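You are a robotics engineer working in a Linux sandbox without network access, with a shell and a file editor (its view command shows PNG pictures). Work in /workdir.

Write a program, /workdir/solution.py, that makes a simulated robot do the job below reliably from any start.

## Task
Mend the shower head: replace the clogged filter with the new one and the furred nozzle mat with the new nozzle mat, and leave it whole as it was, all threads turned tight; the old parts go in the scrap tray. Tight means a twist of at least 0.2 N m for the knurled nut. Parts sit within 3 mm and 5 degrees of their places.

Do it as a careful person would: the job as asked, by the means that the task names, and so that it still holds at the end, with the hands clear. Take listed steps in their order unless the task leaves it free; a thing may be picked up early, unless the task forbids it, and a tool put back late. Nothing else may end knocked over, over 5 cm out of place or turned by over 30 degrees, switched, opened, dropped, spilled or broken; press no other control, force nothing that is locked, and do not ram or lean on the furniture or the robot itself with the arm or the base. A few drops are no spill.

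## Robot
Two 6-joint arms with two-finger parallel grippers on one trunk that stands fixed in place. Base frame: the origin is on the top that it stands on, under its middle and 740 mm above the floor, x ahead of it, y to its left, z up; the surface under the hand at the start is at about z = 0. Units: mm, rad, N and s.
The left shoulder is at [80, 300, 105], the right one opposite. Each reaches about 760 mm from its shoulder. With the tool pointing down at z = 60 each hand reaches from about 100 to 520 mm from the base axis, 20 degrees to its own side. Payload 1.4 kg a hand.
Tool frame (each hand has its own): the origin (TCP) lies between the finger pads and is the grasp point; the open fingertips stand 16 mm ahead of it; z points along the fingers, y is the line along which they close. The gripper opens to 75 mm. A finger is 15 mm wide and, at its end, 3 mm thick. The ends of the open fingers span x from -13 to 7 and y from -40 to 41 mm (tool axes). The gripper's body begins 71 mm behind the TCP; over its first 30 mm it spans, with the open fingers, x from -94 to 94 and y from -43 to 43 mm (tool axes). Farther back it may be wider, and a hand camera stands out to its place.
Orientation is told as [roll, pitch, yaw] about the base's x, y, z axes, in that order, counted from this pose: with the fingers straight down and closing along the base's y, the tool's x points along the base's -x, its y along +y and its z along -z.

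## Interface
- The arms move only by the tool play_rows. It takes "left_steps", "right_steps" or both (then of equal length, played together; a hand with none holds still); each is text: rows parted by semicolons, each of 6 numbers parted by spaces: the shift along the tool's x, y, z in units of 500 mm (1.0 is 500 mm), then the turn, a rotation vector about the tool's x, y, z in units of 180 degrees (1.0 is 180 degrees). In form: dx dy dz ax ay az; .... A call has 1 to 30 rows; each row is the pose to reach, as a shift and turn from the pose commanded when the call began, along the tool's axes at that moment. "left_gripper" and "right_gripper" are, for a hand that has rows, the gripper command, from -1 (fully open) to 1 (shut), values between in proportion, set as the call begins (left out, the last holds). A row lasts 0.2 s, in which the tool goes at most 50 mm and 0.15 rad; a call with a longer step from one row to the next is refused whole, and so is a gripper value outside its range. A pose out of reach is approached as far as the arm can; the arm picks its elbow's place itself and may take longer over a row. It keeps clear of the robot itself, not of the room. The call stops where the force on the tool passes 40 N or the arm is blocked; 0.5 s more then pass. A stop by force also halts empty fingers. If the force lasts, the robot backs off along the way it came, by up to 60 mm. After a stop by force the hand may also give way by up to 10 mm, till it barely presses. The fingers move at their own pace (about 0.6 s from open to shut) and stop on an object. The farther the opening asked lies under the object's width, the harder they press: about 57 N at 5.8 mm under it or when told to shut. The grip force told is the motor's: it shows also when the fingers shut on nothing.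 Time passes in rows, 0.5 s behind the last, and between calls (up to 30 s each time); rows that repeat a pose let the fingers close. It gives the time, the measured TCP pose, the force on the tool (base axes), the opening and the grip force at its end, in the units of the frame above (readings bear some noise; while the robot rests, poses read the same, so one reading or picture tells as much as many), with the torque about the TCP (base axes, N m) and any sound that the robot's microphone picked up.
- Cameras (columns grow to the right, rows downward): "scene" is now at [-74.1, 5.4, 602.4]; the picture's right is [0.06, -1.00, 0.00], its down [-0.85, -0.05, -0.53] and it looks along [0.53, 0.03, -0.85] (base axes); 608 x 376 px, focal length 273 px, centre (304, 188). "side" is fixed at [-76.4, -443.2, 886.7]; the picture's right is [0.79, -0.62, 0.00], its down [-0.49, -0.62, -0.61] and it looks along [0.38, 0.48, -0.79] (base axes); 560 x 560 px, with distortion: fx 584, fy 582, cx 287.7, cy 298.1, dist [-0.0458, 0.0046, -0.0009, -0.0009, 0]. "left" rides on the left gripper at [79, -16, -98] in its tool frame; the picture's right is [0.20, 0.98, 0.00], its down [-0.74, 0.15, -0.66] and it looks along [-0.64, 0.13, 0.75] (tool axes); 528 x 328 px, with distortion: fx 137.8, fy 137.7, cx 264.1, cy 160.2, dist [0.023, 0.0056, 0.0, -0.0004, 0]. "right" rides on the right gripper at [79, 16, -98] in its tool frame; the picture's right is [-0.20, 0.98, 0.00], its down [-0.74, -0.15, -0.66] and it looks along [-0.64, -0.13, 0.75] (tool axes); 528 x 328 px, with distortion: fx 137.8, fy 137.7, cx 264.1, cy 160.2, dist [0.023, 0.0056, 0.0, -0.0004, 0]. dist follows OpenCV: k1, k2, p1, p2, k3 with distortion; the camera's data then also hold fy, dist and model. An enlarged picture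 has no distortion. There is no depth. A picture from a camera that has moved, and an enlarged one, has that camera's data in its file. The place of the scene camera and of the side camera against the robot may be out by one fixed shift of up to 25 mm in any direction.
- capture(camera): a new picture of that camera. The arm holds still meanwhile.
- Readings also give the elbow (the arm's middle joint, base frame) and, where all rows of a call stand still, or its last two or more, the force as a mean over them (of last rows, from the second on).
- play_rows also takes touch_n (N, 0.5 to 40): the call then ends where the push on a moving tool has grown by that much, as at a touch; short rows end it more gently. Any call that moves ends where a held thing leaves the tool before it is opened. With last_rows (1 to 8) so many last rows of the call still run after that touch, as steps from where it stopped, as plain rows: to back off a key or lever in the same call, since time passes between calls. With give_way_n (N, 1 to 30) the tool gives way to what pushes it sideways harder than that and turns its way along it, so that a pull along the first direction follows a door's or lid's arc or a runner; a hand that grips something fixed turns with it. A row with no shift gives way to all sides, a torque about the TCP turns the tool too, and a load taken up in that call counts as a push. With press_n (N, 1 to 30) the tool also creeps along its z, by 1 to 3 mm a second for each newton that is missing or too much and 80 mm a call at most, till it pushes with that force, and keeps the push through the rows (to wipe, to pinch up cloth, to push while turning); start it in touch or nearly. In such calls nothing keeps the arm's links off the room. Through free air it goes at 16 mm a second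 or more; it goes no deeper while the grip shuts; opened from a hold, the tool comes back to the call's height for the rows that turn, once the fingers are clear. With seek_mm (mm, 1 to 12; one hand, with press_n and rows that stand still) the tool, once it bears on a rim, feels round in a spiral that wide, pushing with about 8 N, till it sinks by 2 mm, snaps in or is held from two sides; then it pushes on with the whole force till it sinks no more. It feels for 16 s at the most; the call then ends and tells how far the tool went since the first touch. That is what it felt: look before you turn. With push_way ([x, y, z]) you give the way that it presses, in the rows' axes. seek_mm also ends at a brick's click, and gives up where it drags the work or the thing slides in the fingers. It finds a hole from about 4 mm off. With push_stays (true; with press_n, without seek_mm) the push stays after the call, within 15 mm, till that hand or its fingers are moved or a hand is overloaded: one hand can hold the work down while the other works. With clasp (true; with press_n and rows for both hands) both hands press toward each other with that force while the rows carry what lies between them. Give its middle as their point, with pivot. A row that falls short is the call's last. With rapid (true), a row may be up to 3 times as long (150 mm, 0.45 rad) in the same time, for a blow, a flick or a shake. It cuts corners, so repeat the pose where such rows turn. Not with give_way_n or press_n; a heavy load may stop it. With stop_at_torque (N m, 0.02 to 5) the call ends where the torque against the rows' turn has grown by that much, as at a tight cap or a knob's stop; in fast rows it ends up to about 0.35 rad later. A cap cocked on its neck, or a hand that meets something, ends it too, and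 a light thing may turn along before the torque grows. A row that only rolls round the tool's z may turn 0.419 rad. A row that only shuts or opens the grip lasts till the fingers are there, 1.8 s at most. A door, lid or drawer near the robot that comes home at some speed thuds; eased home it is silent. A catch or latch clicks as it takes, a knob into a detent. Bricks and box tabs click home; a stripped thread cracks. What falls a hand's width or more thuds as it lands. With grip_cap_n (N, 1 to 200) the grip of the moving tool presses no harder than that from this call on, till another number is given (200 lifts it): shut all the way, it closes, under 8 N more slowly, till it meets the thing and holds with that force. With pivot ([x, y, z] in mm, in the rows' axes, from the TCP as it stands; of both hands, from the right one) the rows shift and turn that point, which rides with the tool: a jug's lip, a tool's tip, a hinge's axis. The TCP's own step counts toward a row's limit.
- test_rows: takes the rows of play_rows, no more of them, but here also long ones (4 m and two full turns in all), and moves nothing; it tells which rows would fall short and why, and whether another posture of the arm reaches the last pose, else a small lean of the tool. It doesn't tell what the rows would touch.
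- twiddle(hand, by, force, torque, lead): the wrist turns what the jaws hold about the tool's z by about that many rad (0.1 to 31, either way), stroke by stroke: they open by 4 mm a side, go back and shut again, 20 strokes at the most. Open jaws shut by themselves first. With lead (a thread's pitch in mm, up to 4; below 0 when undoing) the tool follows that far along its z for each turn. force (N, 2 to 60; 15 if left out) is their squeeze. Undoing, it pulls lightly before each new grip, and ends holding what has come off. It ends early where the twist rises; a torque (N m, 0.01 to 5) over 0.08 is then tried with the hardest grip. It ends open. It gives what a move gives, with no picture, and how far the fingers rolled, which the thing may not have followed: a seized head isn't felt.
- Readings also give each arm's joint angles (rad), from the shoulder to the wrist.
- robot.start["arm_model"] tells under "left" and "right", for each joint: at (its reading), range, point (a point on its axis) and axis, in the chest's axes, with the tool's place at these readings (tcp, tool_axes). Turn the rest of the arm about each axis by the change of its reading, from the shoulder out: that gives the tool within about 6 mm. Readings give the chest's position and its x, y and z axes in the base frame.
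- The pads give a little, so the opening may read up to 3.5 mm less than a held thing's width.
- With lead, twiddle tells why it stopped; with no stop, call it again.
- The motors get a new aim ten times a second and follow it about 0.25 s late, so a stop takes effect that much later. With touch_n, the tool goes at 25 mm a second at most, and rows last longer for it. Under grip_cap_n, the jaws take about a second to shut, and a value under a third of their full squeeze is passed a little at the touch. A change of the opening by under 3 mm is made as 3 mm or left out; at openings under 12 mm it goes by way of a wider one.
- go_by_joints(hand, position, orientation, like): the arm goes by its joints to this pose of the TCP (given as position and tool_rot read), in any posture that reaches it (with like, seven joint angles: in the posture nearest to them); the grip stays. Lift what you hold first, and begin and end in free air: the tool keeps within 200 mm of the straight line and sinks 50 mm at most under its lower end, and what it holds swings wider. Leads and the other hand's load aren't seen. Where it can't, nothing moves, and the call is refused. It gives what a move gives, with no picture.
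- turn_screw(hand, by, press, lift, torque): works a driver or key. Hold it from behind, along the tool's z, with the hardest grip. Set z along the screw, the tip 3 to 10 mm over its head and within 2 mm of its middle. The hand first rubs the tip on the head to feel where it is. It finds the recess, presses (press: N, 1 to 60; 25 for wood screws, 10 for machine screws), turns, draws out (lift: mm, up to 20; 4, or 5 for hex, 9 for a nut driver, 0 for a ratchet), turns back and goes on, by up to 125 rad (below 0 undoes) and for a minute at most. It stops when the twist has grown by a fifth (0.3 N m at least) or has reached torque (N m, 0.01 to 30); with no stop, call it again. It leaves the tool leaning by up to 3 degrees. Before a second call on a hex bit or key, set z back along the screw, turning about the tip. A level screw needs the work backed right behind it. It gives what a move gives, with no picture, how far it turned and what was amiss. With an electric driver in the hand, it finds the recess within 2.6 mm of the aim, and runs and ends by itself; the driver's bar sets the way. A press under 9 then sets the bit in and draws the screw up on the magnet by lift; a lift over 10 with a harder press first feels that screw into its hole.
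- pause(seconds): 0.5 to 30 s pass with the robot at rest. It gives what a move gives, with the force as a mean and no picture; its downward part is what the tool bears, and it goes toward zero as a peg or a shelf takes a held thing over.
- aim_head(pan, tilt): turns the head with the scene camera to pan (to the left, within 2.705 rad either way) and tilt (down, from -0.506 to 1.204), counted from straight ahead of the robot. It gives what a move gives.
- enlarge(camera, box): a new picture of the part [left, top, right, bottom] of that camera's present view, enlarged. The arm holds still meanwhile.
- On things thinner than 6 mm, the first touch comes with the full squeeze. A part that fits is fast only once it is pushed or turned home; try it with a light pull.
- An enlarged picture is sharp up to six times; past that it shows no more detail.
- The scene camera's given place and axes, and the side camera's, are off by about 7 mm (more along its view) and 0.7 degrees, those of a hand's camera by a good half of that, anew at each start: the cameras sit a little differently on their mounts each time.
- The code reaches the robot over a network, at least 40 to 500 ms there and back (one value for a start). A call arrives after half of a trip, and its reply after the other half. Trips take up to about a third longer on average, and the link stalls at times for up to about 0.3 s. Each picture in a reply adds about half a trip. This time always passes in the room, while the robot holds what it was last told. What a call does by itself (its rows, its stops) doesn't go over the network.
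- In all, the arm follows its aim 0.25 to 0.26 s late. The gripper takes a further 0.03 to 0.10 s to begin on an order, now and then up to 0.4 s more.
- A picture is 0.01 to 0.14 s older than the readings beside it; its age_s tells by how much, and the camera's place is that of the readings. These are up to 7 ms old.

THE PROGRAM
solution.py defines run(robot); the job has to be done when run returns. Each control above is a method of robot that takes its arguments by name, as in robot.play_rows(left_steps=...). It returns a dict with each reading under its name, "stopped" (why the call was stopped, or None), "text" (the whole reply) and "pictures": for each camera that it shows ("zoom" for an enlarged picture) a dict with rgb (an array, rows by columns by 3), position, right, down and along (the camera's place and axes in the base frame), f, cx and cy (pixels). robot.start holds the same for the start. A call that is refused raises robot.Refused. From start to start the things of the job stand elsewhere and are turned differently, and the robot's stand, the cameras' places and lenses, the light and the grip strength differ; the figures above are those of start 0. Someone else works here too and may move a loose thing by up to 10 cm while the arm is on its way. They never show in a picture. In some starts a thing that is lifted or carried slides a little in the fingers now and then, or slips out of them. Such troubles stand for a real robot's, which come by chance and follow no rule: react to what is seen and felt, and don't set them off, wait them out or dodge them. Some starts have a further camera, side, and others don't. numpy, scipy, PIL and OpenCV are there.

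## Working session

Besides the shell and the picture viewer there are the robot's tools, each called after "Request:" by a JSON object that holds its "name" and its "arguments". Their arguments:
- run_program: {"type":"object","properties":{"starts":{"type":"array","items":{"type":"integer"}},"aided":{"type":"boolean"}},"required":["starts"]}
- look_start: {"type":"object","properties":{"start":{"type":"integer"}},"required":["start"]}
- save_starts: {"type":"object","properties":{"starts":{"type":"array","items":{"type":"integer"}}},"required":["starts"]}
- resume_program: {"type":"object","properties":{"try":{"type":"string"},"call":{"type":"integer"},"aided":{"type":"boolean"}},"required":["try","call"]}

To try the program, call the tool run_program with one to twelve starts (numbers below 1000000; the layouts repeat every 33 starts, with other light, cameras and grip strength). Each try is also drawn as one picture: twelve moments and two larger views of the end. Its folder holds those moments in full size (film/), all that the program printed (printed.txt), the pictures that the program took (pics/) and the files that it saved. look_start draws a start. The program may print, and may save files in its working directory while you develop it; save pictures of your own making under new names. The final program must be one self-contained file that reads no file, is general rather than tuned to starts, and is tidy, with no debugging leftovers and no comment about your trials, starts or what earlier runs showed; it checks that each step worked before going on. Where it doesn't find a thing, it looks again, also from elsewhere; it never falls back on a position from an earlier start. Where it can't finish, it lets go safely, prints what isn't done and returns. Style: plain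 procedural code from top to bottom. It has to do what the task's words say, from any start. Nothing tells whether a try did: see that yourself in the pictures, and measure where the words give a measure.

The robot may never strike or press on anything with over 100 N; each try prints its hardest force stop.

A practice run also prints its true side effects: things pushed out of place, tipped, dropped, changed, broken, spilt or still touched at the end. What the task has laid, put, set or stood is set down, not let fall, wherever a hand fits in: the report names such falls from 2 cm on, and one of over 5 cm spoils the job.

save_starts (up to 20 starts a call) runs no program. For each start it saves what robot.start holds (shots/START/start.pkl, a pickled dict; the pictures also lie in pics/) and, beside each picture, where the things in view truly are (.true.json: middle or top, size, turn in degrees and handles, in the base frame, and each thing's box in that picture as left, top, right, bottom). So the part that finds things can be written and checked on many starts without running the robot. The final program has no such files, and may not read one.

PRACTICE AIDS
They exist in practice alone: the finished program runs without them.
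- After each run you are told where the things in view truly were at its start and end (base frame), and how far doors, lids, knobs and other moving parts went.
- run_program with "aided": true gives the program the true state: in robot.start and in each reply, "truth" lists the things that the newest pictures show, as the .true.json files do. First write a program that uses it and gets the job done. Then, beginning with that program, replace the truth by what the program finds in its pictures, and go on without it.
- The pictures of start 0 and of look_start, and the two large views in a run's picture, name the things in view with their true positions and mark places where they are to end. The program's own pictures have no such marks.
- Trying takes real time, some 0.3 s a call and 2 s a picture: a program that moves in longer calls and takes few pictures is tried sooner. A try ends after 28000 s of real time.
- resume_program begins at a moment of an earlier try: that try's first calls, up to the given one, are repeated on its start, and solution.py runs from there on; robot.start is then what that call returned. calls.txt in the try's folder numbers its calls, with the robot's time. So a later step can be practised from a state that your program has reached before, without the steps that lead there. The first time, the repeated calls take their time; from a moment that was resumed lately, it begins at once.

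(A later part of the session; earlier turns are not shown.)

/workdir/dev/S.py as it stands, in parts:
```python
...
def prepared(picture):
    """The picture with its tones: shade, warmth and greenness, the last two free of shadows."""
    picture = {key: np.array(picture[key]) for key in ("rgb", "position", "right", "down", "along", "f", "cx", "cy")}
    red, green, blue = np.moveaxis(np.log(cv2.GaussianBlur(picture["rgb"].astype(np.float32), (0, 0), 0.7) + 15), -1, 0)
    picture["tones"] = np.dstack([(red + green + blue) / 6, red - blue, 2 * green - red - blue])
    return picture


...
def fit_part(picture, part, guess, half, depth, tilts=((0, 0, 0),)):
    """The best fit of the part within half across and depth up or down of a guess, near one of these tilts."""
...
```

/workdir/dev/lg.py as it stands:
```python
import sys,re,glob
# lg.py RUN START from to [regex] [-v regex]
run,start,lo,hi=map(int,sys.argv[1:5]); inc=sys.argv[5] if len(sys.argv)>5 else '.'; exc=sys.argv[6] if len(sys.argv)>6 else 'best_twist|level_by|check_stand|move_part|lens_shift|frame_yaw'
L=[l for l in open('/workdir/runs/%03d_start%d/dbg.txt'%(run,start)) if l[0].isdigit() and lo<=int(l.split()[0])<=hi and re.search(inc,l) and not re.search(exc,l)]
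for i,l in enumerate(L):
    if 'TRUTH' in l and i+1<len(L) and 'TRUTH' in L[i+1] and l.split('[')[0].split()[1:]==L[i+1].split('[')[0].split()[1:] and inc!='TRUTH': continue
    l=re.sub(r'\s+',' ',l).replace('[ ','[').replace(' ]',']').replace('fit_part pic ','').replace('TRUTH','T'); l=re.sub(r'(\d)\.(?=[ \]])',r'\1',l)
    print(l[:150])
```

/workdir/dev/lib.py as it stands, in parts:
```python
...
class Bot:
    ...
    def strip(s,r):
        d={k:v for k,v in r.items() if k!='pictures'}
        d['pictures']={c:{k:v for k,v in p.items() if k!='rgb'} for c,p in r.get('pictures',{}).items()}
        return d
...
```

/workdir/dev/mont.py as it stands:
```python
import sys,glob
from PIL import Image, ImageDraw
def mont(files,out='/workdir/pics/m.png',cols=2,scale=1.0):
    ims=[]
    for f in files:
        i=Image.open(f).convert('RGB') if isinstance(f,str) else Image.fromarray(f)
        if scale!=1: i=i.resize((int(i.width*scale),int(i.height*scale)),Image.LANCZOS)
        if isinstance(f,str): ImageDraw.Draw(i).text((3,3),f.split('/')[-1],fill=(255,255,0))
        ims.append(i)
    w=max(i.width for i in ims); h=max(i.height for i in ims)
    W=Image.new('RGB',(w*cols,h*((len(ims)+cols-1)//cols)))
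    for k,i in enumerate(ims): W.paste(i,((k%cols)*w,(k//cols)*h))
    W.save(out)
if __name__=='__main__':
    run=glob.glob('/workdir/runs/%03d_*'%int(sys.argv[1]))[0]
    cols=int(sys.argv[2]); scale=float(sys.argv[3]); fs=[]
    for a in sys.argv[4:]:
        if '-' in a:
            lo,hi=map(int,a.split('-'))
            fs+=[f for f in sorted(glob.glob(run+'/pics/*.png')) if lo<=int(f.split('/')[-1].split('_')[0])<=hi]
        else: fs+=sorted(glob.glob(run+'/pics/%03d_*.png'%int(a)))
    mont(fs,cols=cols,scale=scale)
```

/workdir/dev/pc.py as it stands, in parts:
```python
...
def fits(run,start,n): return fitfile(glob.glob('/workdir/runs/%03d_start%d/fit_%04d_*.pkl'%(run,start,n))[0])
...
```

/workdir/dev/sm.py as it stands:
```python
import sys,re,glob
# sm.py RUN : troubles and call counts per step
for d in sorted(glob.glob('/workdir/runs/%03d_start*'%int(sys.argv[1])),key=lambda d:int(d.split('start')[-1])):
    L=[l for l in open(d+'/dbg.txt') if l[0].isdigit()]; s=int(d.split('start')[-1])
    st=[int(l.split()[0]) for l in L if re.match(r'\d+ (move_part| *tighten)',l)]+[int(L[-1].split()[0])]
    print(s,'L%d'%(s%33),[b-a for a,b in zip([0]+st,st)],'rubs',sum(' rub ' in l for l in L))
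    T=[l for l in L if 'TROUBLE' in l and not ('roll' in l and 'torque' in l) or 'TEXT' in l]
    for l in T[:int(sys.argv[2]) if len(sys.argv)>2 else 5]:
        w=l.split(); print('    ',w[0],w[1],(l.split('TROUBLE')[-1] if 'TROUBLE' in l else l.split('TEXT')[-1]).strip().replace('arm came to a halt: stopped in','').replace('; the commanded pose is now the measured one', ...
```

View /workdir/pics/m.png

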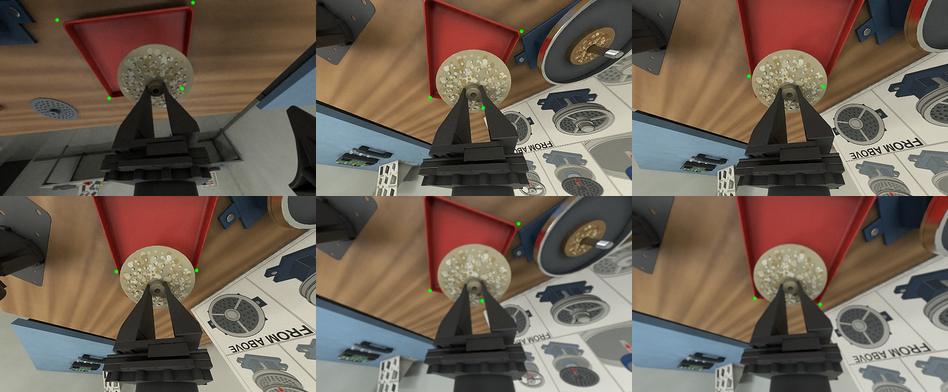

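```bash
cd /workdir/dev && cat > t51.py <<'EOF'
import S,pc,numpy as np
p,a,r=pc.fits(33,60,249); P=S.prepared(p); print(a)
fc=S.fit_circles
def f(*x):
    r=fc(*x); print((x[2]-a[1]).round(1),(r['place']-a[1]).round(1),round(r['share'],2)); return r
S.fit_circles=f
S.fit_part(P,*a)
EOF
python3 t51.py; grep -h "check_grip . -> " ../runs/03[23]_start*/dbg.txt | python3 -c "
import sys,re,numpy as np
A=np.array([[float(x) for x in re.search(r'tip\[(.*?)\]',l)[1].split()] for l in sys.stdin]); print(len(A)); print(np.percentile(A,[0,1,5,50,95,99,100],axis=0).round(1))"; python3 sm.py 33 | cut -c1-260; python3 pc.py 33 60 2 0.7 249
```

```text
('filter', array([179.25132411, -83.99549118, 152.17607344]), 12, 24.0, [(np.float64(0.2), np.float64(0.0), 0), (np.float64(0.10806046117362796), np.float64(0.16829419696157932), 0), (np.float64(-0.08322936730942848), np.float64(0.18185948536513635), 0), (np.float64(-0.1979984993200891), np.float64(0.028224001611973443), 0), (np.float64(-0.13072872417272238), np.float64(-0.15136049906158566), 0), (np.float64(0.05673243709264525), np.float64(-0.1917848549326277), 0), (np.float64(0.1920340573300732), np.float64(-0.055883099639785175), 0), (np.float64(0.4), np.float64(0.0), 0), (np.float64(0.3510330247561491), np.float64(0.1917702154416812), 0), (np.float64(0.2161209223472559), np.float64(0.33658839392315865), 0), (np.float64(0.028294880667081163), np.float64(0.3989979946416218), 0), (np.float64(-0.16645873461885696), np.float64(0.3637189707302727), 0), (np.float64(-0.3204574462187735), np.float64(0.23938885764158263), 0), (np.float64(-0.3959969986401782), np.float64(0.056448003223946885), 0), (np.float64(-0.3745826749163186), np.float64(-0.14031329107584795), 0), (np.float64(-0.26145744834544477), np.float64(-0.3027209981231713), 0), (np.float64(-0.08431831977231188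), np.float64(-0.3910120470660388), 0), (np.float64(0.1134648741852905), np.float64(-0.3835697098652554), 0), (np.float64(0.283467909716504), np.float64(-0.2822161302281568), 0), (np.float64(0.3840681146601464), np.float64(-0.11176619927957035), 0), (np.float64(0.6000000000000001), np.float64(0.0), 0), (np.float64(0.5669741677888427), np.float64(0.19631681807769136), 0), (np.float64(0.47153235646616887), np.float64(0.37102188184184226), 0), (np.float64(0.3241813835208839), np.float64(0.504882590884738), 0), (np.float64(0.14114254398179368), np.float64(0.5831627408179877), 0), (np.float64(-0.05743412880862527), np.float64(0.5972447746510591), 0), (np.float64(-0.24968810192828547), np.float64(0.5455784560954091), 0), (np.float64(-0.41445488384992574), np.float64(0.43385152904299495), 0), (np.float64(-0.5335959409278249), np.float64(0.27436357598148725), 0), (np.float64(-0.5939954979602673), np.float64(0.08467200483592034), 0), (np.float64(-0.5890044028266476), np.float64(-0.11434077772529098), 0), (np.float64(-0.5191721057617417), np.float64(-0.3007662291530069), 0), (np.float64(-0.39218617251816723), np.float64(-0.454081497184757), 0), (np.float64(-0.2220259901775229), np.float64(-0.5574087007624572), 0), (np.float64(-0.027423830843148807), np.float64(-0.599372950258757), 0), (np.float64(0.17019731127793578), np.float64(-0.5753545647978832), 0), (np.float64(0.34908209391550243), np.float64(-0.4879976349405481), 0), (np.float64(0.4895377876811596), np.float64(-0.3469189450465859), 0), (np.float64(0.5761021719902196), np.float64(-0.16764929891935554), 0), (np.float64(0.8), np.float64(0.0), 0), (np.float64(0.7751299373685159), np.float64(0.19792316740361837), 0), (np.float64(0.7020660495122982), np.float64(0.3835404308833624), 0), (np.float64(0.5853510950990567), np.float64(0.5453110080186673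), 0), (np.float64(0.4322418446945118), np.float64(0.6731767878463173), 0), (np.float64(0.25225788991621495), np.float64(0.759187695484469), 0), (np.float64(0.056589761334162325), np.float64(0.7979959892832436), 0), (np.float64(-0.14259684451959367), np.float64(0.7871887574991496), 0), (np.float64(-0.3329174692377139), np.float64(0.7274379414605454), 0), (np.float64(-0.5025388981781913), np.float64(0.622458557510337), 0), (np.float64(-0.640914892437547), np.float64(0.47877771528316526), 0), (np.float64(-0.7394419029059709), np.float64(0.3053287936418654), 0), (np.float64(-0.7919939972803564), np.float64(0.11289600644789377), 0), (np.float64(-0.795303740864437), np.float64(-0.0865561076240867), 0), (np.float64(-0.7491653498326372), np.float64(-0.2806265821516959), 0), (np.float64(-0.6564474858716487), np.float64(-0.457249054993875), 0), (np.float64(-0.5229148966908895), np.float64(-0.6054419962463427), 0), (np.float64(-0.3568699919310343), np.float64(-0.7159914865828668), 0), (np.float64(-0.16863663954462377), np.float64(-0.7820240941320776), 0), (np.float64(0.030081722310381243), np.float64(-0.7994342311803024), 0), (np.float64(0.226929748370581), np.float64(-0.7671394197305108), 0), (np.float64(0.4096683817934726), np.float64(-0.6871475947412736), 0), (np.float64(0.566935819433008), np.float64(-0.5644322604563136), 0), (np.float64(0.6889539337292168), np.float64(-0.40662326199940674), 0), (np.float64(0.7681362293202928), np.float64(-0.2235323985591407), 0), (np.float64(1.0), np.float64(0.0), 0), (np.float64(0.9800665778412416), np.float64(0.19866933079506122), 0), (np.float64(0.9210609940028851), np.float64(0.3894183423086505), 0), (np.float64(0.8253356149096782), np.float64(0.5646424733950355), 0), (np.float64(0.6967067093471654), np.float64(0.7173560908995228), 0), (np.float64(0.5403023058681398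), np.float64(0.8414709848078965), 0), (np.float64(0.3623577544766734), np.float64(0.9320390859672264), 0), (np.float64(0.16996714290024081), np.float64(0.9854497299884603), 0), (np.float64(-0.029199522301288815), np.float64(0.9995736030415051), 0), (np.float64(-0.2272020946930871), np.float64(0.9738476308781951), 0), (np.float64(-0.4161468365471424), np.float64(0.9092974268256817), 0), (np.float64(-0.5885011172553458), np.float64(0.8084964038195901), 0), (np.float64(-0.7373937155412458), np.float64(0.6754631805511506), 0), (np.float64(-0.8568887533689473), np.float64(0.5155013718214642), 0), (np.float64(-0.9422223406686583), np.float64(0.33498815015590466), 0), (np.float64(-0.9899924966004454), np.float64(0.1411200080598672), 0), (np.float64(-0.9982947757947531), np.float64(-0.058374143427580086), 0), (np.float64(-0.9667981925794609), np.float64(-0.25554110202683167), 0), (np.float64(-0.896758416334147), np.float64(-0.44252044329485246), 0), (np.float64(-0.7909677119144165), np.float64(-0.6118578909427193), 0), (np.float64(-0.6536436208636119), np.float64(-0.7568024953079282), 0), (np.float64(-0.4902608213406994), np.float64(-0.8715757724135882), 0), (np.float64(-0.30733286997841935), np.float64(-0.951602073889516), 0), (np.float64(-0.11215252693505398), np.float64(-0.9936910036334645), 0), (np.float64(0.08749898343944727), np.float64(-0.9961646088358406), 0), (np.float64(0.28366218546322625), np.float64(-0.9589242746631385), 0), (np.float64(0.4685166713003771), np.float64(-0.8834546557201531), 0), (np.float64(0.6346928759426347), np.float64(-0.7727644875559871), 0), (np.float64(0.7755658785102502), np.float64(-0.6312666378723208), 0), (np.float64(0.8855195169413194), np.float64(-0.4646021794137566), 0), (np.float64(0.960170286650366), np.float64(-0.27941549819892586),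 0)])
[-1.5  1.5  3.2] [-5.6  8.5 13.6] 0.54
[ 2.4 -2.3 -2. ] [-0.8  3.9  6.3] 0.48
[-1.5  1.5  3.1] [-2.9  3.7  3.9] 0.42
[-0.   3.   3.7] [-1.3  5.1  7.3] 0.5
[-2.7  7.2  9.5] [-5.3 10.3 13.3] 0.43
[-0.6 -0.8  0.6] [-2.7  4.3  4. ] 0.46
[-4.3  5.6  8.6] [-5.6  8.4 13.6] 0.54
[-3.8  5.2  8.3] [-6.2  9.7 14.2] 0.48
[-3.4  7.7 10.9] [-4.7  8.5 12.4] 0.44
[ 0.4 -0.1  0.5] [-2.8  4.8  4.3] 0.42
[-1.8 -0.9  0.8] [-2.5  3.5  3.6] 0.48
[-0.2 -2.7 -2.1] [-2.4  4.1  4.5] 0.48
[ 2.6 -2.7 -2.3] [0.6 0.6 3.6] 0.43
[ 3.5 -4.5 -3.8] [ 1.3 -0.5  1.9] 0.45
[-4.9  5.  10.1] [-5.7  8.7 13.9] 0.59
[ 1.6 -4.4 -4.2] [-2.8  4.4  4.1] 0.45
[ 4.7 -7.5 -7. ] [ 1.9 -2.1  0.6] 0.53
[-1.3  4.5  5.9] [-2.1  5.8  9. ] 0.31
[0.9 1.  0.6] [-2.2  3.5  3.5] 0.43
[-1.3  2.8  5.6] [-5.4  8.9 13.2] 0.46
[-5.3 11.3 15.4] [-5.  10.  13.1] 0.41
[ 0.9 -6.  -3.7] [-0.4 -2.6  0.7] 0.43
[-4.5  7.6 11.2] [-5.2  8.8 12.8] 0.44
[ 2.2 -3.4 -1.9] [-1.8  2.4  3.5] 0.35
[ 4.5 -4.  -4. ] [1.3 0.9 4.8] 0.4
[ 3.9 -9.3 -8.4] [ 0.5 -3.   0.3] 0.45
[-4.5  1.4  6.5] [-7.   7.1 11.2] 0.47
[ 2.  -4.2 -0.1] [-2.3  3.  12.4] 0.55
[-0.1 -4.2 -1.8] [-1.  -2.1 -0.1] 0.36
[ 2.4 -3.8 -0.7] [ 1.8 -0.7  3.6] 0.46
[ 2.6 -3.3 -1.8] [ 1.1 -2.9 -3. ] 0.36
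[ 5.2 -7.5 -9. ] [ 1.6 -1.   1.6] 0.43
[-2.9 14.7 16.1] [-3.2 14.7 16.3] 0.4
[-5.9  3.1  7.3] [-7.1  7.2 12.3] 0.42
[ 2.2 -2.6 -1.1] [ 2.  -2.   0.7] 0.42
[ 2.9 -4.   0.2] [0.1 1.2 7.9] 0.51
[-3.   1.5  3.9] [-5.5  6.6 11.2] 0.45
[ 2.8 -6.7 -5.9] [ 1.  -3.7 -1. ] 0.46
[-0.1  6.   7.5] [-3.5 10.2 14.2] 0.38
[-2.9  1.3  5.9] [-4.9  6.7 12.8] 0.5
225
[[-3.  -1.9  4.1]
 [-2.5 -1.2  6.3]
 [-1.5 -1.  16.7]
 [ 0.6 -0.2 20.9]
 [ 3.   0.6 25.4]
 [ 9.8  0.8 29.7]
 [10.7  2.  30. ]]
1 L1 [32, 114, 34, 29, 30, 48, 74, 50, 32, 69] rubs 4
2 L2 [39, 111, 37, 48, 28, 49, 49, 40, 32, 69] rubs 4
3 L3 [32, 120, 35, 100, 41, 47, 44, 40, 32, 65] rubs 3
     225 scrap the old mat finds no level rest
     253 scrap the old mat finds no level rest
     298 grasp the fingers did not get the old filter
4 L4 [39, 112, 35, 37, 28, 46, 41, 55, 136, 14, 115] rubs 3
     409 start_nut the left  row 6 (left hand): the held thing left the tool
     515 set_aside the nut finds no level rest
     543 tighten the fingers do not get the nut
     566 grasp the fingers do not get down beside the nut
     584 grasp the fingers do not get down beside the nut
6 L6 [32, 113, 34, 37, 28, 64, 45, 36, 34, 66] rubs 2
     256 pick_up the new filter is not where it was thought to be
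20 L20 [39, 115, 36, 36, 29, 80, 86, 40, 32, 76] rubs 2
26 L26 [46, 111, 35, 54, 35, 59, 41, 36, 31, 77] rubs 1
     207 take_off the right  row 8 (right hand): the held thing left the tool
     293 settle something is in the left hand's way
27 L27 [32, 110, 35, 59, 31, 78, 44, 42, 34, 74] rubs 2
28 L28 [46, 111, 35, 48, 30, 44, 80, 42, 30, 71] rubs 4
55 L22 [32, 119, 36, 31, 29, 49, 47, 46, 34, 70] rubs 3
60 L27 [46, 115, 35, 37, 26, 78, 44, 39, 33, 66] rubs 3
61 L28 [32, 113, 38, 45, 30, 46, 47] rubs 1
     326 free_spot there is no free place for the new mat
     327 free_spot there is no free place for the new mat
     328 free_spot there is no free place for the new mat
     329 free_spot there is no free place for the new mat
     330 free_spot there is no free place for the new mat
```

View /workdir/pics/m.png

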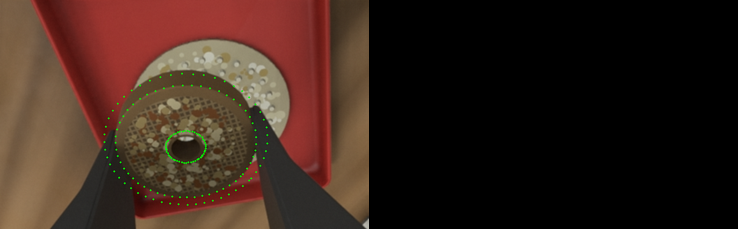

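```bash
cd /workdir/dev && grep -B1 "check_grip . -> " ../runs/03[0-3]_start*/dbg.txt | python3 -c "
import sys,re,numpy as np
prev=''
for l in sys.stdin:
    m=re.search(r'tip\[(.*?)\]',l)
    if m:
        t=[float(x) for x in m[1].split()]
        if t[2]<16 or abs(t[0])>4 or t[2]>27: print(prev[8:20],re.sub(' +',' ',prev[28:].strip())[:130],t)
    prev=l"; python3 lg.py 33 4 405 470 | cut -c1-170 | head -60; cat x4.py
```

```text
033_start2/d 48 fit_part pic filter [200.1 39.1 140.4] 12 8 -> fit[200.6 39. 142.8] tilt[-0.4 -2.3] 0.62 [0.5, -0.5, 15.7]
033_start2/d 80 frame_yaw fit[ 97.4 -117.4 197.4] tilt[17.8 -6.6] 0.73 -> 0.96 [1.0, -0.3, 29.8]
033_start2/d 96 frame_yaw fit[ 96.5 -117.4 84.7] tilt[-0.1 1.2] 0.70 -> 0.94 [0.4, -0.5, 29.3]
033_start20/ 241 fit_part pic filter [ 264.6 -234.9 145.4] 12 8 -> fit[ 266.6 -230.2 150.6] tilt[ 3.1 -4.1] 0.64 [5.2, 2.0, 12.8]
033_start4/d 69 frame_yaw fit[291.5 66. 118.8] tilt[ 1. -1.] 0.78 -> 1.99 [0.4, -0.3, 30.0]
033_start4/d 88 frame_yaw fit[291.3 65.9 80.3] tilt[-0.3 0. ] 0.75 -> 2.01 [0.7, -0.1, 29.9]
033_start4/d 77 fit_part pic nut [284.8 219.4 24.5] 12 8 -> fit[276. 219.1 36.2] tilt[7.1 0.7] 0.59 [9.3, -0.7, 6.9]
033_start4/d 81 fit_part pic nut [275.6 224.4 107.1] 12 8 -> fit[277. 224.6 106.1] tilt[ 6.8 -0.2] 0.64 [8.0, -0.5, 7.8]
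033_start4/d 07 fit_part pic nut [281.1 225.2 25.3] 12 8 -> fit[271.1 224.4 38.3] tilt[6.4 2.8] 0.62 [10.6, -1.2, 5.6]
033_start4/d 11 fit_part pic nut [271. 223.6 104.5] 12 8 -> fit[271.7 223.8 104. ] tilt[6.6 2.2] 0.60 [9.9, -1.0, 6.1]
033_start60/ 249 fit_part pic filter [179.3 -84. 152.2] 12 24.00 ASKEW -> fit[173.5 -75.3 166.1] tilt[-1.4 -0.3] 0.59 [10.7, 1.6, 4.1]
033_start60/ 275 fit_part pic filter [180. 42. 27.8] 12 8 -> fit[177.4 40.9 26.3] tilt[-0.8 0.5] 0.69 [4.5, -0.3, 18.1]
405 settle L [258 220.4 0.5] 1.17 1.00 -> at[258.2 220.6 1.1] F[-0 -0 1] Tz-0.02 o43.9 g0 
406 T knurled nut [245, 218, 8, -11, 0] 
406 grasp L nut [258 220.4 0.5] 1.17 -> at[258.5 220.9 1.2] F[-0 1 -0] Tz0.02 o25.5 g54 
407 T knurled nut [246, 218, 29, -11, 0] 
408 nut [258.8 221.1 19.3] 12 8 -> fit[258.6 220.8 17.8] tilt[-0.4 0.9] 0.84 
408 check_grip L -> tip[0.8 -0 20.1] lean[0 0] spin67.4 
408 start_nut L 
409 T knurled nut [277, 187, 8, 108, 180] 
409 STOPPED stopped in row 6 (left hand): the held thing left the tool; the commanded pose is now the measured one 
409 start_nut L TROUBLE the left arm came to a halt: stopped in row 6 (left hand): the held thing left the tool; the commanded pose is now the measure
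409 recover nut 
411 rated left [31 1.2 0] 
411 choose_taker L nut -> L 
411 pick_up L nut 
411 rated left [31 1.2 0] 
413 go_over L nut [258.1 221.1 0] [0 0 1] -> 1.17 
415 nut [258.1 221.1 4] 60 8 -> fit[289.3 190.4 -1.9] tilt[-0 -1.2] 0.97 
415 rated left [24.8 0.9 0] 
417 go_over L nut [289.3 190.4 -1.9] [0 0 1] -> 0.88 
419 nut [289.3 190.4 4] 60 8 -> fit[290.8 191.7 -6.8] tilt[0.3 0.4] 0.85 
421 nut [290.8 191.7 -6.8] 25 8 -> fit[293.4 191.5 -5.9] tilt[0.3 0.6] 0.97 
421 is_upturned fit[293.4 191.5 -5.9] tilt[0.3 0.6] 0.97 -> True 
421 rated left [25.4 1.8 -0.6] 
423 go_over L nut [293.4 191.5 -0] [-0 -0 -1] -> 1.75 
426 settle L [292.3 187.6 32] 1.75 1.50 -> at[291.7 188 31.7] F[-2 0 -0] Tz-0.01 o54.4 g0 
439 sink L [292.3 187.6 30] 1.75 -12 -> 1.15 at[292.8 187.8 1.5] F[1 2 1] Tz-0.05 o54.4 g0 
441 T knurled nut [281, 186, 8, 108, 180] 
441 grasp_tumbled_nut L fit[293.4 191.5 -5.9] tilt[0.3 0.6] 0.97 -> (1.75 [-0 -0 -1]) 
442 T knurled nut [279, 187, 27, 107, 180] 
442 rated left [28.8 0.3 0] 
444 T knurled nut [273, 191, 126, 56, 109] 
444 go_over L nut [293.4 191.5 -5.9] -> 0.29 
444 check_grip L -> tip[-1 0 18] lean[-0.3 35.5] spin67.4 
444 set_aside L (L) 
445 free_spot nut (L L) -> [300 224 0] 
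445 rated left [31 0.3 0] 
447 T knurled nut [278, 222, 112, 63, 109] 
447 go_over L nut [300 224 0] -> 0.29 
447 check_grip L -> tip[-1 0 18] lean[-0.3 35.5] spin67.4 
455 T knurled nut [283, 220, 15, 64, 108] 
456 sink L [300 224 26.7] 0.29 -30.00 -> 11.53 at[301.8 223.3 11.6] F[2 -1 -1] Tz-0.03 o25.5 g54 
457 T knurled nut [277, 218, 13, 102, 85] 
458 rated left [31 0.3 0] 
458 choose_taker L nut -> L 
458 pick_up L nut 
458 rated left [31 0.3 0] 
460 go_over L nut [301.8 223.3 0] [0 0 1] -> 0.29 
462 nut [301.8 223.3 4] 60 8 -> fit[292.8 225.1 -20.7] tilt[-0.4 0.4] 0.00 
462 fit_lying_nut pic [301.8 223.3 4] 60 -> fit[289.6 222 0] tilt[0 0] 0.60 
462 rated left [31 0.3 0] 
464 go_over L nut [289.6 222 -0] [0 0 1] -> 0.29 
466 nut [289.6 222 4] 60 8 -> fit[293.9 224.9 -19.6] tilt[2.3 0.7] 0.00 
466 fit_lying_nut pic [289.6 222 4] 60 -> fit[288.8 221.5 0] tilt[0 0] 0.65 
468 nut [288.8 221.5 -0] 25 8 -> fit[285.4 219.1 5.7] tilt[-0.7 0] 0.52 
468 fit_lying_nut pic [288.8 221.5 -0] 25 -> fit[289.4 219 0] tilt[0 0] 0.22 


# ---- experiment: tumble the nut and right it again
import random as _rd
def run(robot):
    global shows_bore
    job = {"robot": robot, "arms": [make_arm(robot, "left"), make_arm(robot, "right")],
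           "stack": ["old filter", "old mat", "frame", "nut"], "places": {}, "false leads": [], "failed grips": [],
           "scene shift": np.zeros(3), "bare": np.zeros(TABLE.shape[:2], bool), "tall": np.zeros(TABLE.shape[:2], bool)}
    prepare(job); move_part(job, "nut", set_aside); arm = job['main']; true = shows_bore
    def lie(*a):
        true(*a); return True if a[2][2] > .5 else not true(*a)
    for k, wrong in enumerate((1, 0, 1, 1, 0, 0, 1, 0, 0)):
        log('move_part ROUND', k, wrong); shows_bore = lie if wrong else true
        try:
            job['failed grips'] = [(arm['hand'], _rd.uniform(-2, 2)) for _ in range(4)]
            log('LEVEL', pick_up(job, arm, 'nut'))
            job['failed grips'] = [(arm['hand'], _rd.uniform(-2, 2)) for _ in range(4)]
            set_aside(job, arm)
            if k in (3,):
                p = job['places'].pop('nut')
                for n, picture in zip(range(9), views(job)):
                    spot(job, 'nut', picture); q = {k: v for k, v in picture.items() if k != 'tones'}; _pk.dump((q, p, dict(job['places'])), open('view_%04d.pkl' % _N[0], 'wb'))
                job['places']['nut'] = p
        except Trouble:
            recover(job, 'nut')
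            if arm['held']: set_aside(job, arm)
            if 'nut' not in job['places']: return
```

```bash
cd /workdir/dev && python3 lg.py 33 4 512 640 | grep -v "rated\|settle" | cut -c1-150 | head -70; grep -B1 "check_grip . -> " ../runs/0{2[5-9],3[0-3]}_start*/dbg.txt | grep "pic nut" | awk '{print $NF}' | sort | uniq -c | tr '\n' ' '; echo; grep -h -A12 "start_nut" ../runs/03[0-3]_start*/dbg.txt | grep " sink " | python3 -c "
import sys,re,numpy as np
v=[]
for l in sys.stdin:
    m=re.search(r'\] [-\d.]+ ([-\d.]+) -> ([-\d.]+)',l); v.append(float(m[2])-float(m[1])+97)
print(np.sort(v).round(1))"
```

```text
513 T knurled nut [273, 221, 13, 100, 85] 
515 sink L [272 224 18] 0.29 -30.00 -> 18.35 at[271.3 224.1 18.7] F[-1 -0 1] Tz0.02 o24.8 g54 
515 set_aside L (L) TROUBLE the nut finds no level rest 
515 recover nut 
515 start_nut L 
521 T knurled nut [291, 72, 109, 132, 90] 
522 T new nozzle mat [278, 64, 85, 86, 0] 
522 T knurled nut [290, 73, 109, 132, 90] 
523 sink L [291.5 66.3 112.8] 1.50 96.33 -> 114.99 at[292.3 64.8 115.2] F[-1 1 4] Tz0.00 o24.8 g54 
524 T new filter [277, 63, 73, 115, 0] 
524 T new nozzle mat [277, 64, 85, 78, 0] 
524 T face frame [277, 64, 89, 19, 0] 
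524 T knurled nut [275, 47, 110, -46, 92] 
524 roll L (1.50 -1.50) (111.66 110.66) [0 0 0] -> at[299.4 60.4 117.1] F[1 -2 8] Tz0.10 o24.8 g54 
525 roll L (-1.50 -1.50) (110.66 114.66) [0 0 0] -> at[299.2 60.9 117.2] F[0 0 3] Tz0.05 o24.8 g55 
527 T knurled nut [270, 52, 110, -45, 92] 
527 comes_off L -> False at[294.9 64.8 117.7] F[0 -1 6] Tz0.01 o24.8 g54 
529 T knurled nut [268, 55, 110, -41, 90] 
529 tighten L 
531 T knurled nut [273, 49, 110, 20, 89] 
531 roll L (-1.49 1.50) (118.56 106.00) -> at[286.2 69.2 96] F[5 -4 2] Tz-0.11 o49.6 g0 
532 T knurled nut [282, 29, 89, -73, 180] 
543 tighten L TROUBLE the fingers do not get the nut 
543 recover nut 
546 bowl [291.7 66.6 67.3] 4 0 -> fit[296.5 70.8 65.1] tilt[-0.2 0.8] 0.45 
546 mat [291.7 66.6 77.3] 4 0 -> fit[295.4 63.2 77] tilt[2.3 5.3] 0.38 
546 frame [291.7 66.6 80.3] 4 0 -> fit[291.4 67.3 80.2] tilt[-0.3 0.5] 0.81 
546 mat [291.7 66.6 96.3] 4 0 -> fit[288 63.3 96.4] tilt[-3.9 0.3] 0.42 
546 frame [291.7 66.6 84.3] 4 0 -> fit[291.4 67.3 80.2] tilt[-0.3 0.5] 0.81 
550 choose_taker L nut -> L 
550 pick_up L nut 
552 go_over L nut [293.2 66.6 88] [0 0 1] -> 0.73 
554 nut [293.2 66.6 4] 60 8 -> fit[345.3 16.6 3.9] tilt[1.3 1.8] 0.42 
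554 fit_lying_nut pic [293.2 66.6 4] 60 -> fit[254.2 31.7 0] tilt[0 0] 0.18 
555 nut [292 67 87.2] 60 8 -> fit[296 32.3 82] tilt[1 -0.5] 0.90 
557 go_over L nut [296 32.3 82] [0 0 1] -> 1.02 
559 nut [296 32.3 4] 60 8 -> fit[289.2 4 -20.7] tilt[0.8 0.1] 0.00 
559 fit_lying_nut pic [296 32.3 4] 60 -> fit[245 82.4 0] tilt[0 0] 0.05 
560 nut [291.8 67 87.2] 60 8 -> fit[301 33 74.4] tilt[2.1 -0.1] 0.86 
562 nut [301 33 74.4] 25 8 -> fit[301 33.4 76.7] tilt[-0.1 0.2] 0.99 
566 grasp L nut [301.1 33.4 79.2] 1.02 TROUBLE the fingers do not get down beside the nut 
566 recover nut 
569 bowl [291.6 66.9 67.3] 4 0 -> fit[296.3 70.7 65.2] tilt[-0.3 0.7] 0.45 
569 mat [291.6 66.9 77.3] 4 0 -> fit[290.5 64.9 72.9] tilt[4.1 -2.9] 0.43 
569 frame [291.6 66.9 80.3] 4 0 -> fit[291.2 67.1 80.2] tilt[-0.2 0.4] 0.81 
569 mat [291.6 66.9 96.3] 4 0 -> fit[287.9 63.1 96] tilt[-3.7 0.9] 0.41 
569 frame [291.6 66.9 84.3] 4 0 -> fit[291.2 67.1 80.2] tilt[-0.2 0.4] 0.83 
573 choose_taker L nut -> L 
573 pick_up L nut 
575 go_over L nut [301 33.4 88] [0 0 1] -> -0.00 
577 nut [301 33.4 4] 60 8 -> fit[324.3 2.1 8.5] tilt[-0.3 3.6] 0.36 
577 fit_lying_nut pic [301 33.4 4] 60 -> fit[245.5 28.6 0] tilt[0 0] 0.05 
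578 nut [292.4 66.7 87.3] 60 8 -> fit[297.8 31.4 82.3] tilt[-0.4 3.9] 0.71 
580 nut [297.8 31.4 82.3] 25 8 -> fit[300.5 28.2 76.8] tilt[-0.8 -0.1] 0.97 
584 grasp L nut [300.5 28.2 79.3] -0.00 TROUBLE the fingers do not get down beside the nut 
584 recover nut 
584 choose_taker L nut -> L 
584 pick_up L nut 
586 go_over L nut [300.5 28.2 88] [0 0 1] -> -0.58 
588 nut [300.5 28.2 4] 60 8 -> fit[317.7 -2.9 8.4] tilt[-1 -2.9] 0.42 
588 fit_lying_nut pic [300.5 28.2 4] 60 -> fit[250.7 -11.9 0] tilt[0 0] 0.10 
589 nut [292.6 65.9 87.4] 60 8 -> fit[298 28.4 79.8] tilt[0.2 3.7] 0.78 
591 nut [298 28.4 79.8] 25 8 -> fit[299.9 27 77.1] tilt[-0.6 0.2] 0.89 
598 grasp L nut [299.9 27 79.6] -0.58 TROUBLE the fingers do not get down beside the nut 
598 recover nut 
598 choose_taker L nut -> L 
598 pick_up L nut 
600 go_over L nut [299.9 27 88] [0 0 1] -> 1.90 
602 nut [299.9 27 4] 60 8 -> fit[287.2 10.5 -34.5] tilt[-2.2 -0.2] 0.00 
602 fit_lying_nut pic [299.9 27 4] 60 -> fit[245.4 60.3 0] tilt[0 0] 0.06 
      1 0.48       1 0.56       1 0.58       2 0.59       2 0.60       1 0.62       1 0.64       2 0.67       3 0.68       1 0.75       1 0.77       1 0.78       1 0.82       4 0.84       9 0.85       4 0.86       8 0.88      10 0.89      11 0.90      10 0.92       1 0.93       3 0.95       1 0.96       1 0.97       1 0.99       1 1.00 
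[103.  103.3 103.6 104.  105.5 106.1 106.6 107.  115.7]
```

```bash
cd /workdir/dev && python3 lg.py 33 61 1 332 "free_spot|T scrap|spot|choose|move_part|T new noz" | cut -c1-150 | head -40; ls ../runs/033_start61/map* | head -8; python3 - <<'EOF'
import cv2,numpy as np,glob
from mont import mont
d='/workdir/runs/033_start61/'
m=cv2.imread(d+'map_0326.png')
def px(x,y): return int((x+600)/4),int((y+800)/4)
for y in (300,-300): cv2.circle(m,px(80,y),int(450/4),(0,255,0),1)
m=cv2.resize(cv2.flip(m.transpose(1,0,2),-1)[80:300,40:360],None,fx=1.7,fy=1.7)
s=cv2.imread(glob.glob(d+'pics/326_*scene.png')[0]) if glob.glob(d+'pics/326_*scene.png') else None
print(sorted(glob.glob(d+'pics/*scene.png'))[-3:])
s=cv2.imread(sorted(glob.glob(d+'pics/*scene.png'))[-3])
cv2.imwrite('/workdir/pics/m.png',np.hstack([m[:374],s[:374]]))
EOF
```

```text
21 spot head pic -> [330 -158 0] 
31 spot new mat pic -> [92 148 0] 
31 spot new filter pic -> [214 -308 0] 
32 choose_taker R nut -> R 
130 free_spot nut (R) -> [292 -376 0] 
145 choose_taker R frame -> R 
169 free_spot frame (R) -> [172 -24 0] 
183 choose_taker R old mat -> R 
228 choose_taker R old filter -> R 
258 choose_taker R new filter -> R 
304 choose_taker R new mat -> L 
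326 free_spot new mat (L R) TROUBLE there is no free place for the new mat 
327 free_spot new mat (L R) TROUBLE there is no free place for the new mat 
328 free_spot new mat (L R) TROUBLE there is no free place for the new mat 
329 free_spot new mat (L R) TROUBLE there is no free place for the new mat 
330 free_spot new mat (L R) TROUBLE there is no free place for the new mat 
331 free_spot new mat (L R) TROUBLE there is no free place for the new mat 
332 free_spot new mat (L R) TROUBLE there is no free place for the new mat 
../runs/033_start61/map_0021.png
../runs/033_start61/map_0031.png
../runs/033_start61/map_0032.png
../runs/033_start61/map_0130.png
../runs/033_start61/map_0169.png
../runs/033_start61/map_0207.png
../runs/033_start61/map_0326.png
../runs/033_start61/map_0327.png
['/workdir/runs/033_start61/pics/376_scene.png', '/workdir/runs/033_start61/pics/377_scene.png', '/workdir/runs/033_start61/pics/378_scene.png']
```

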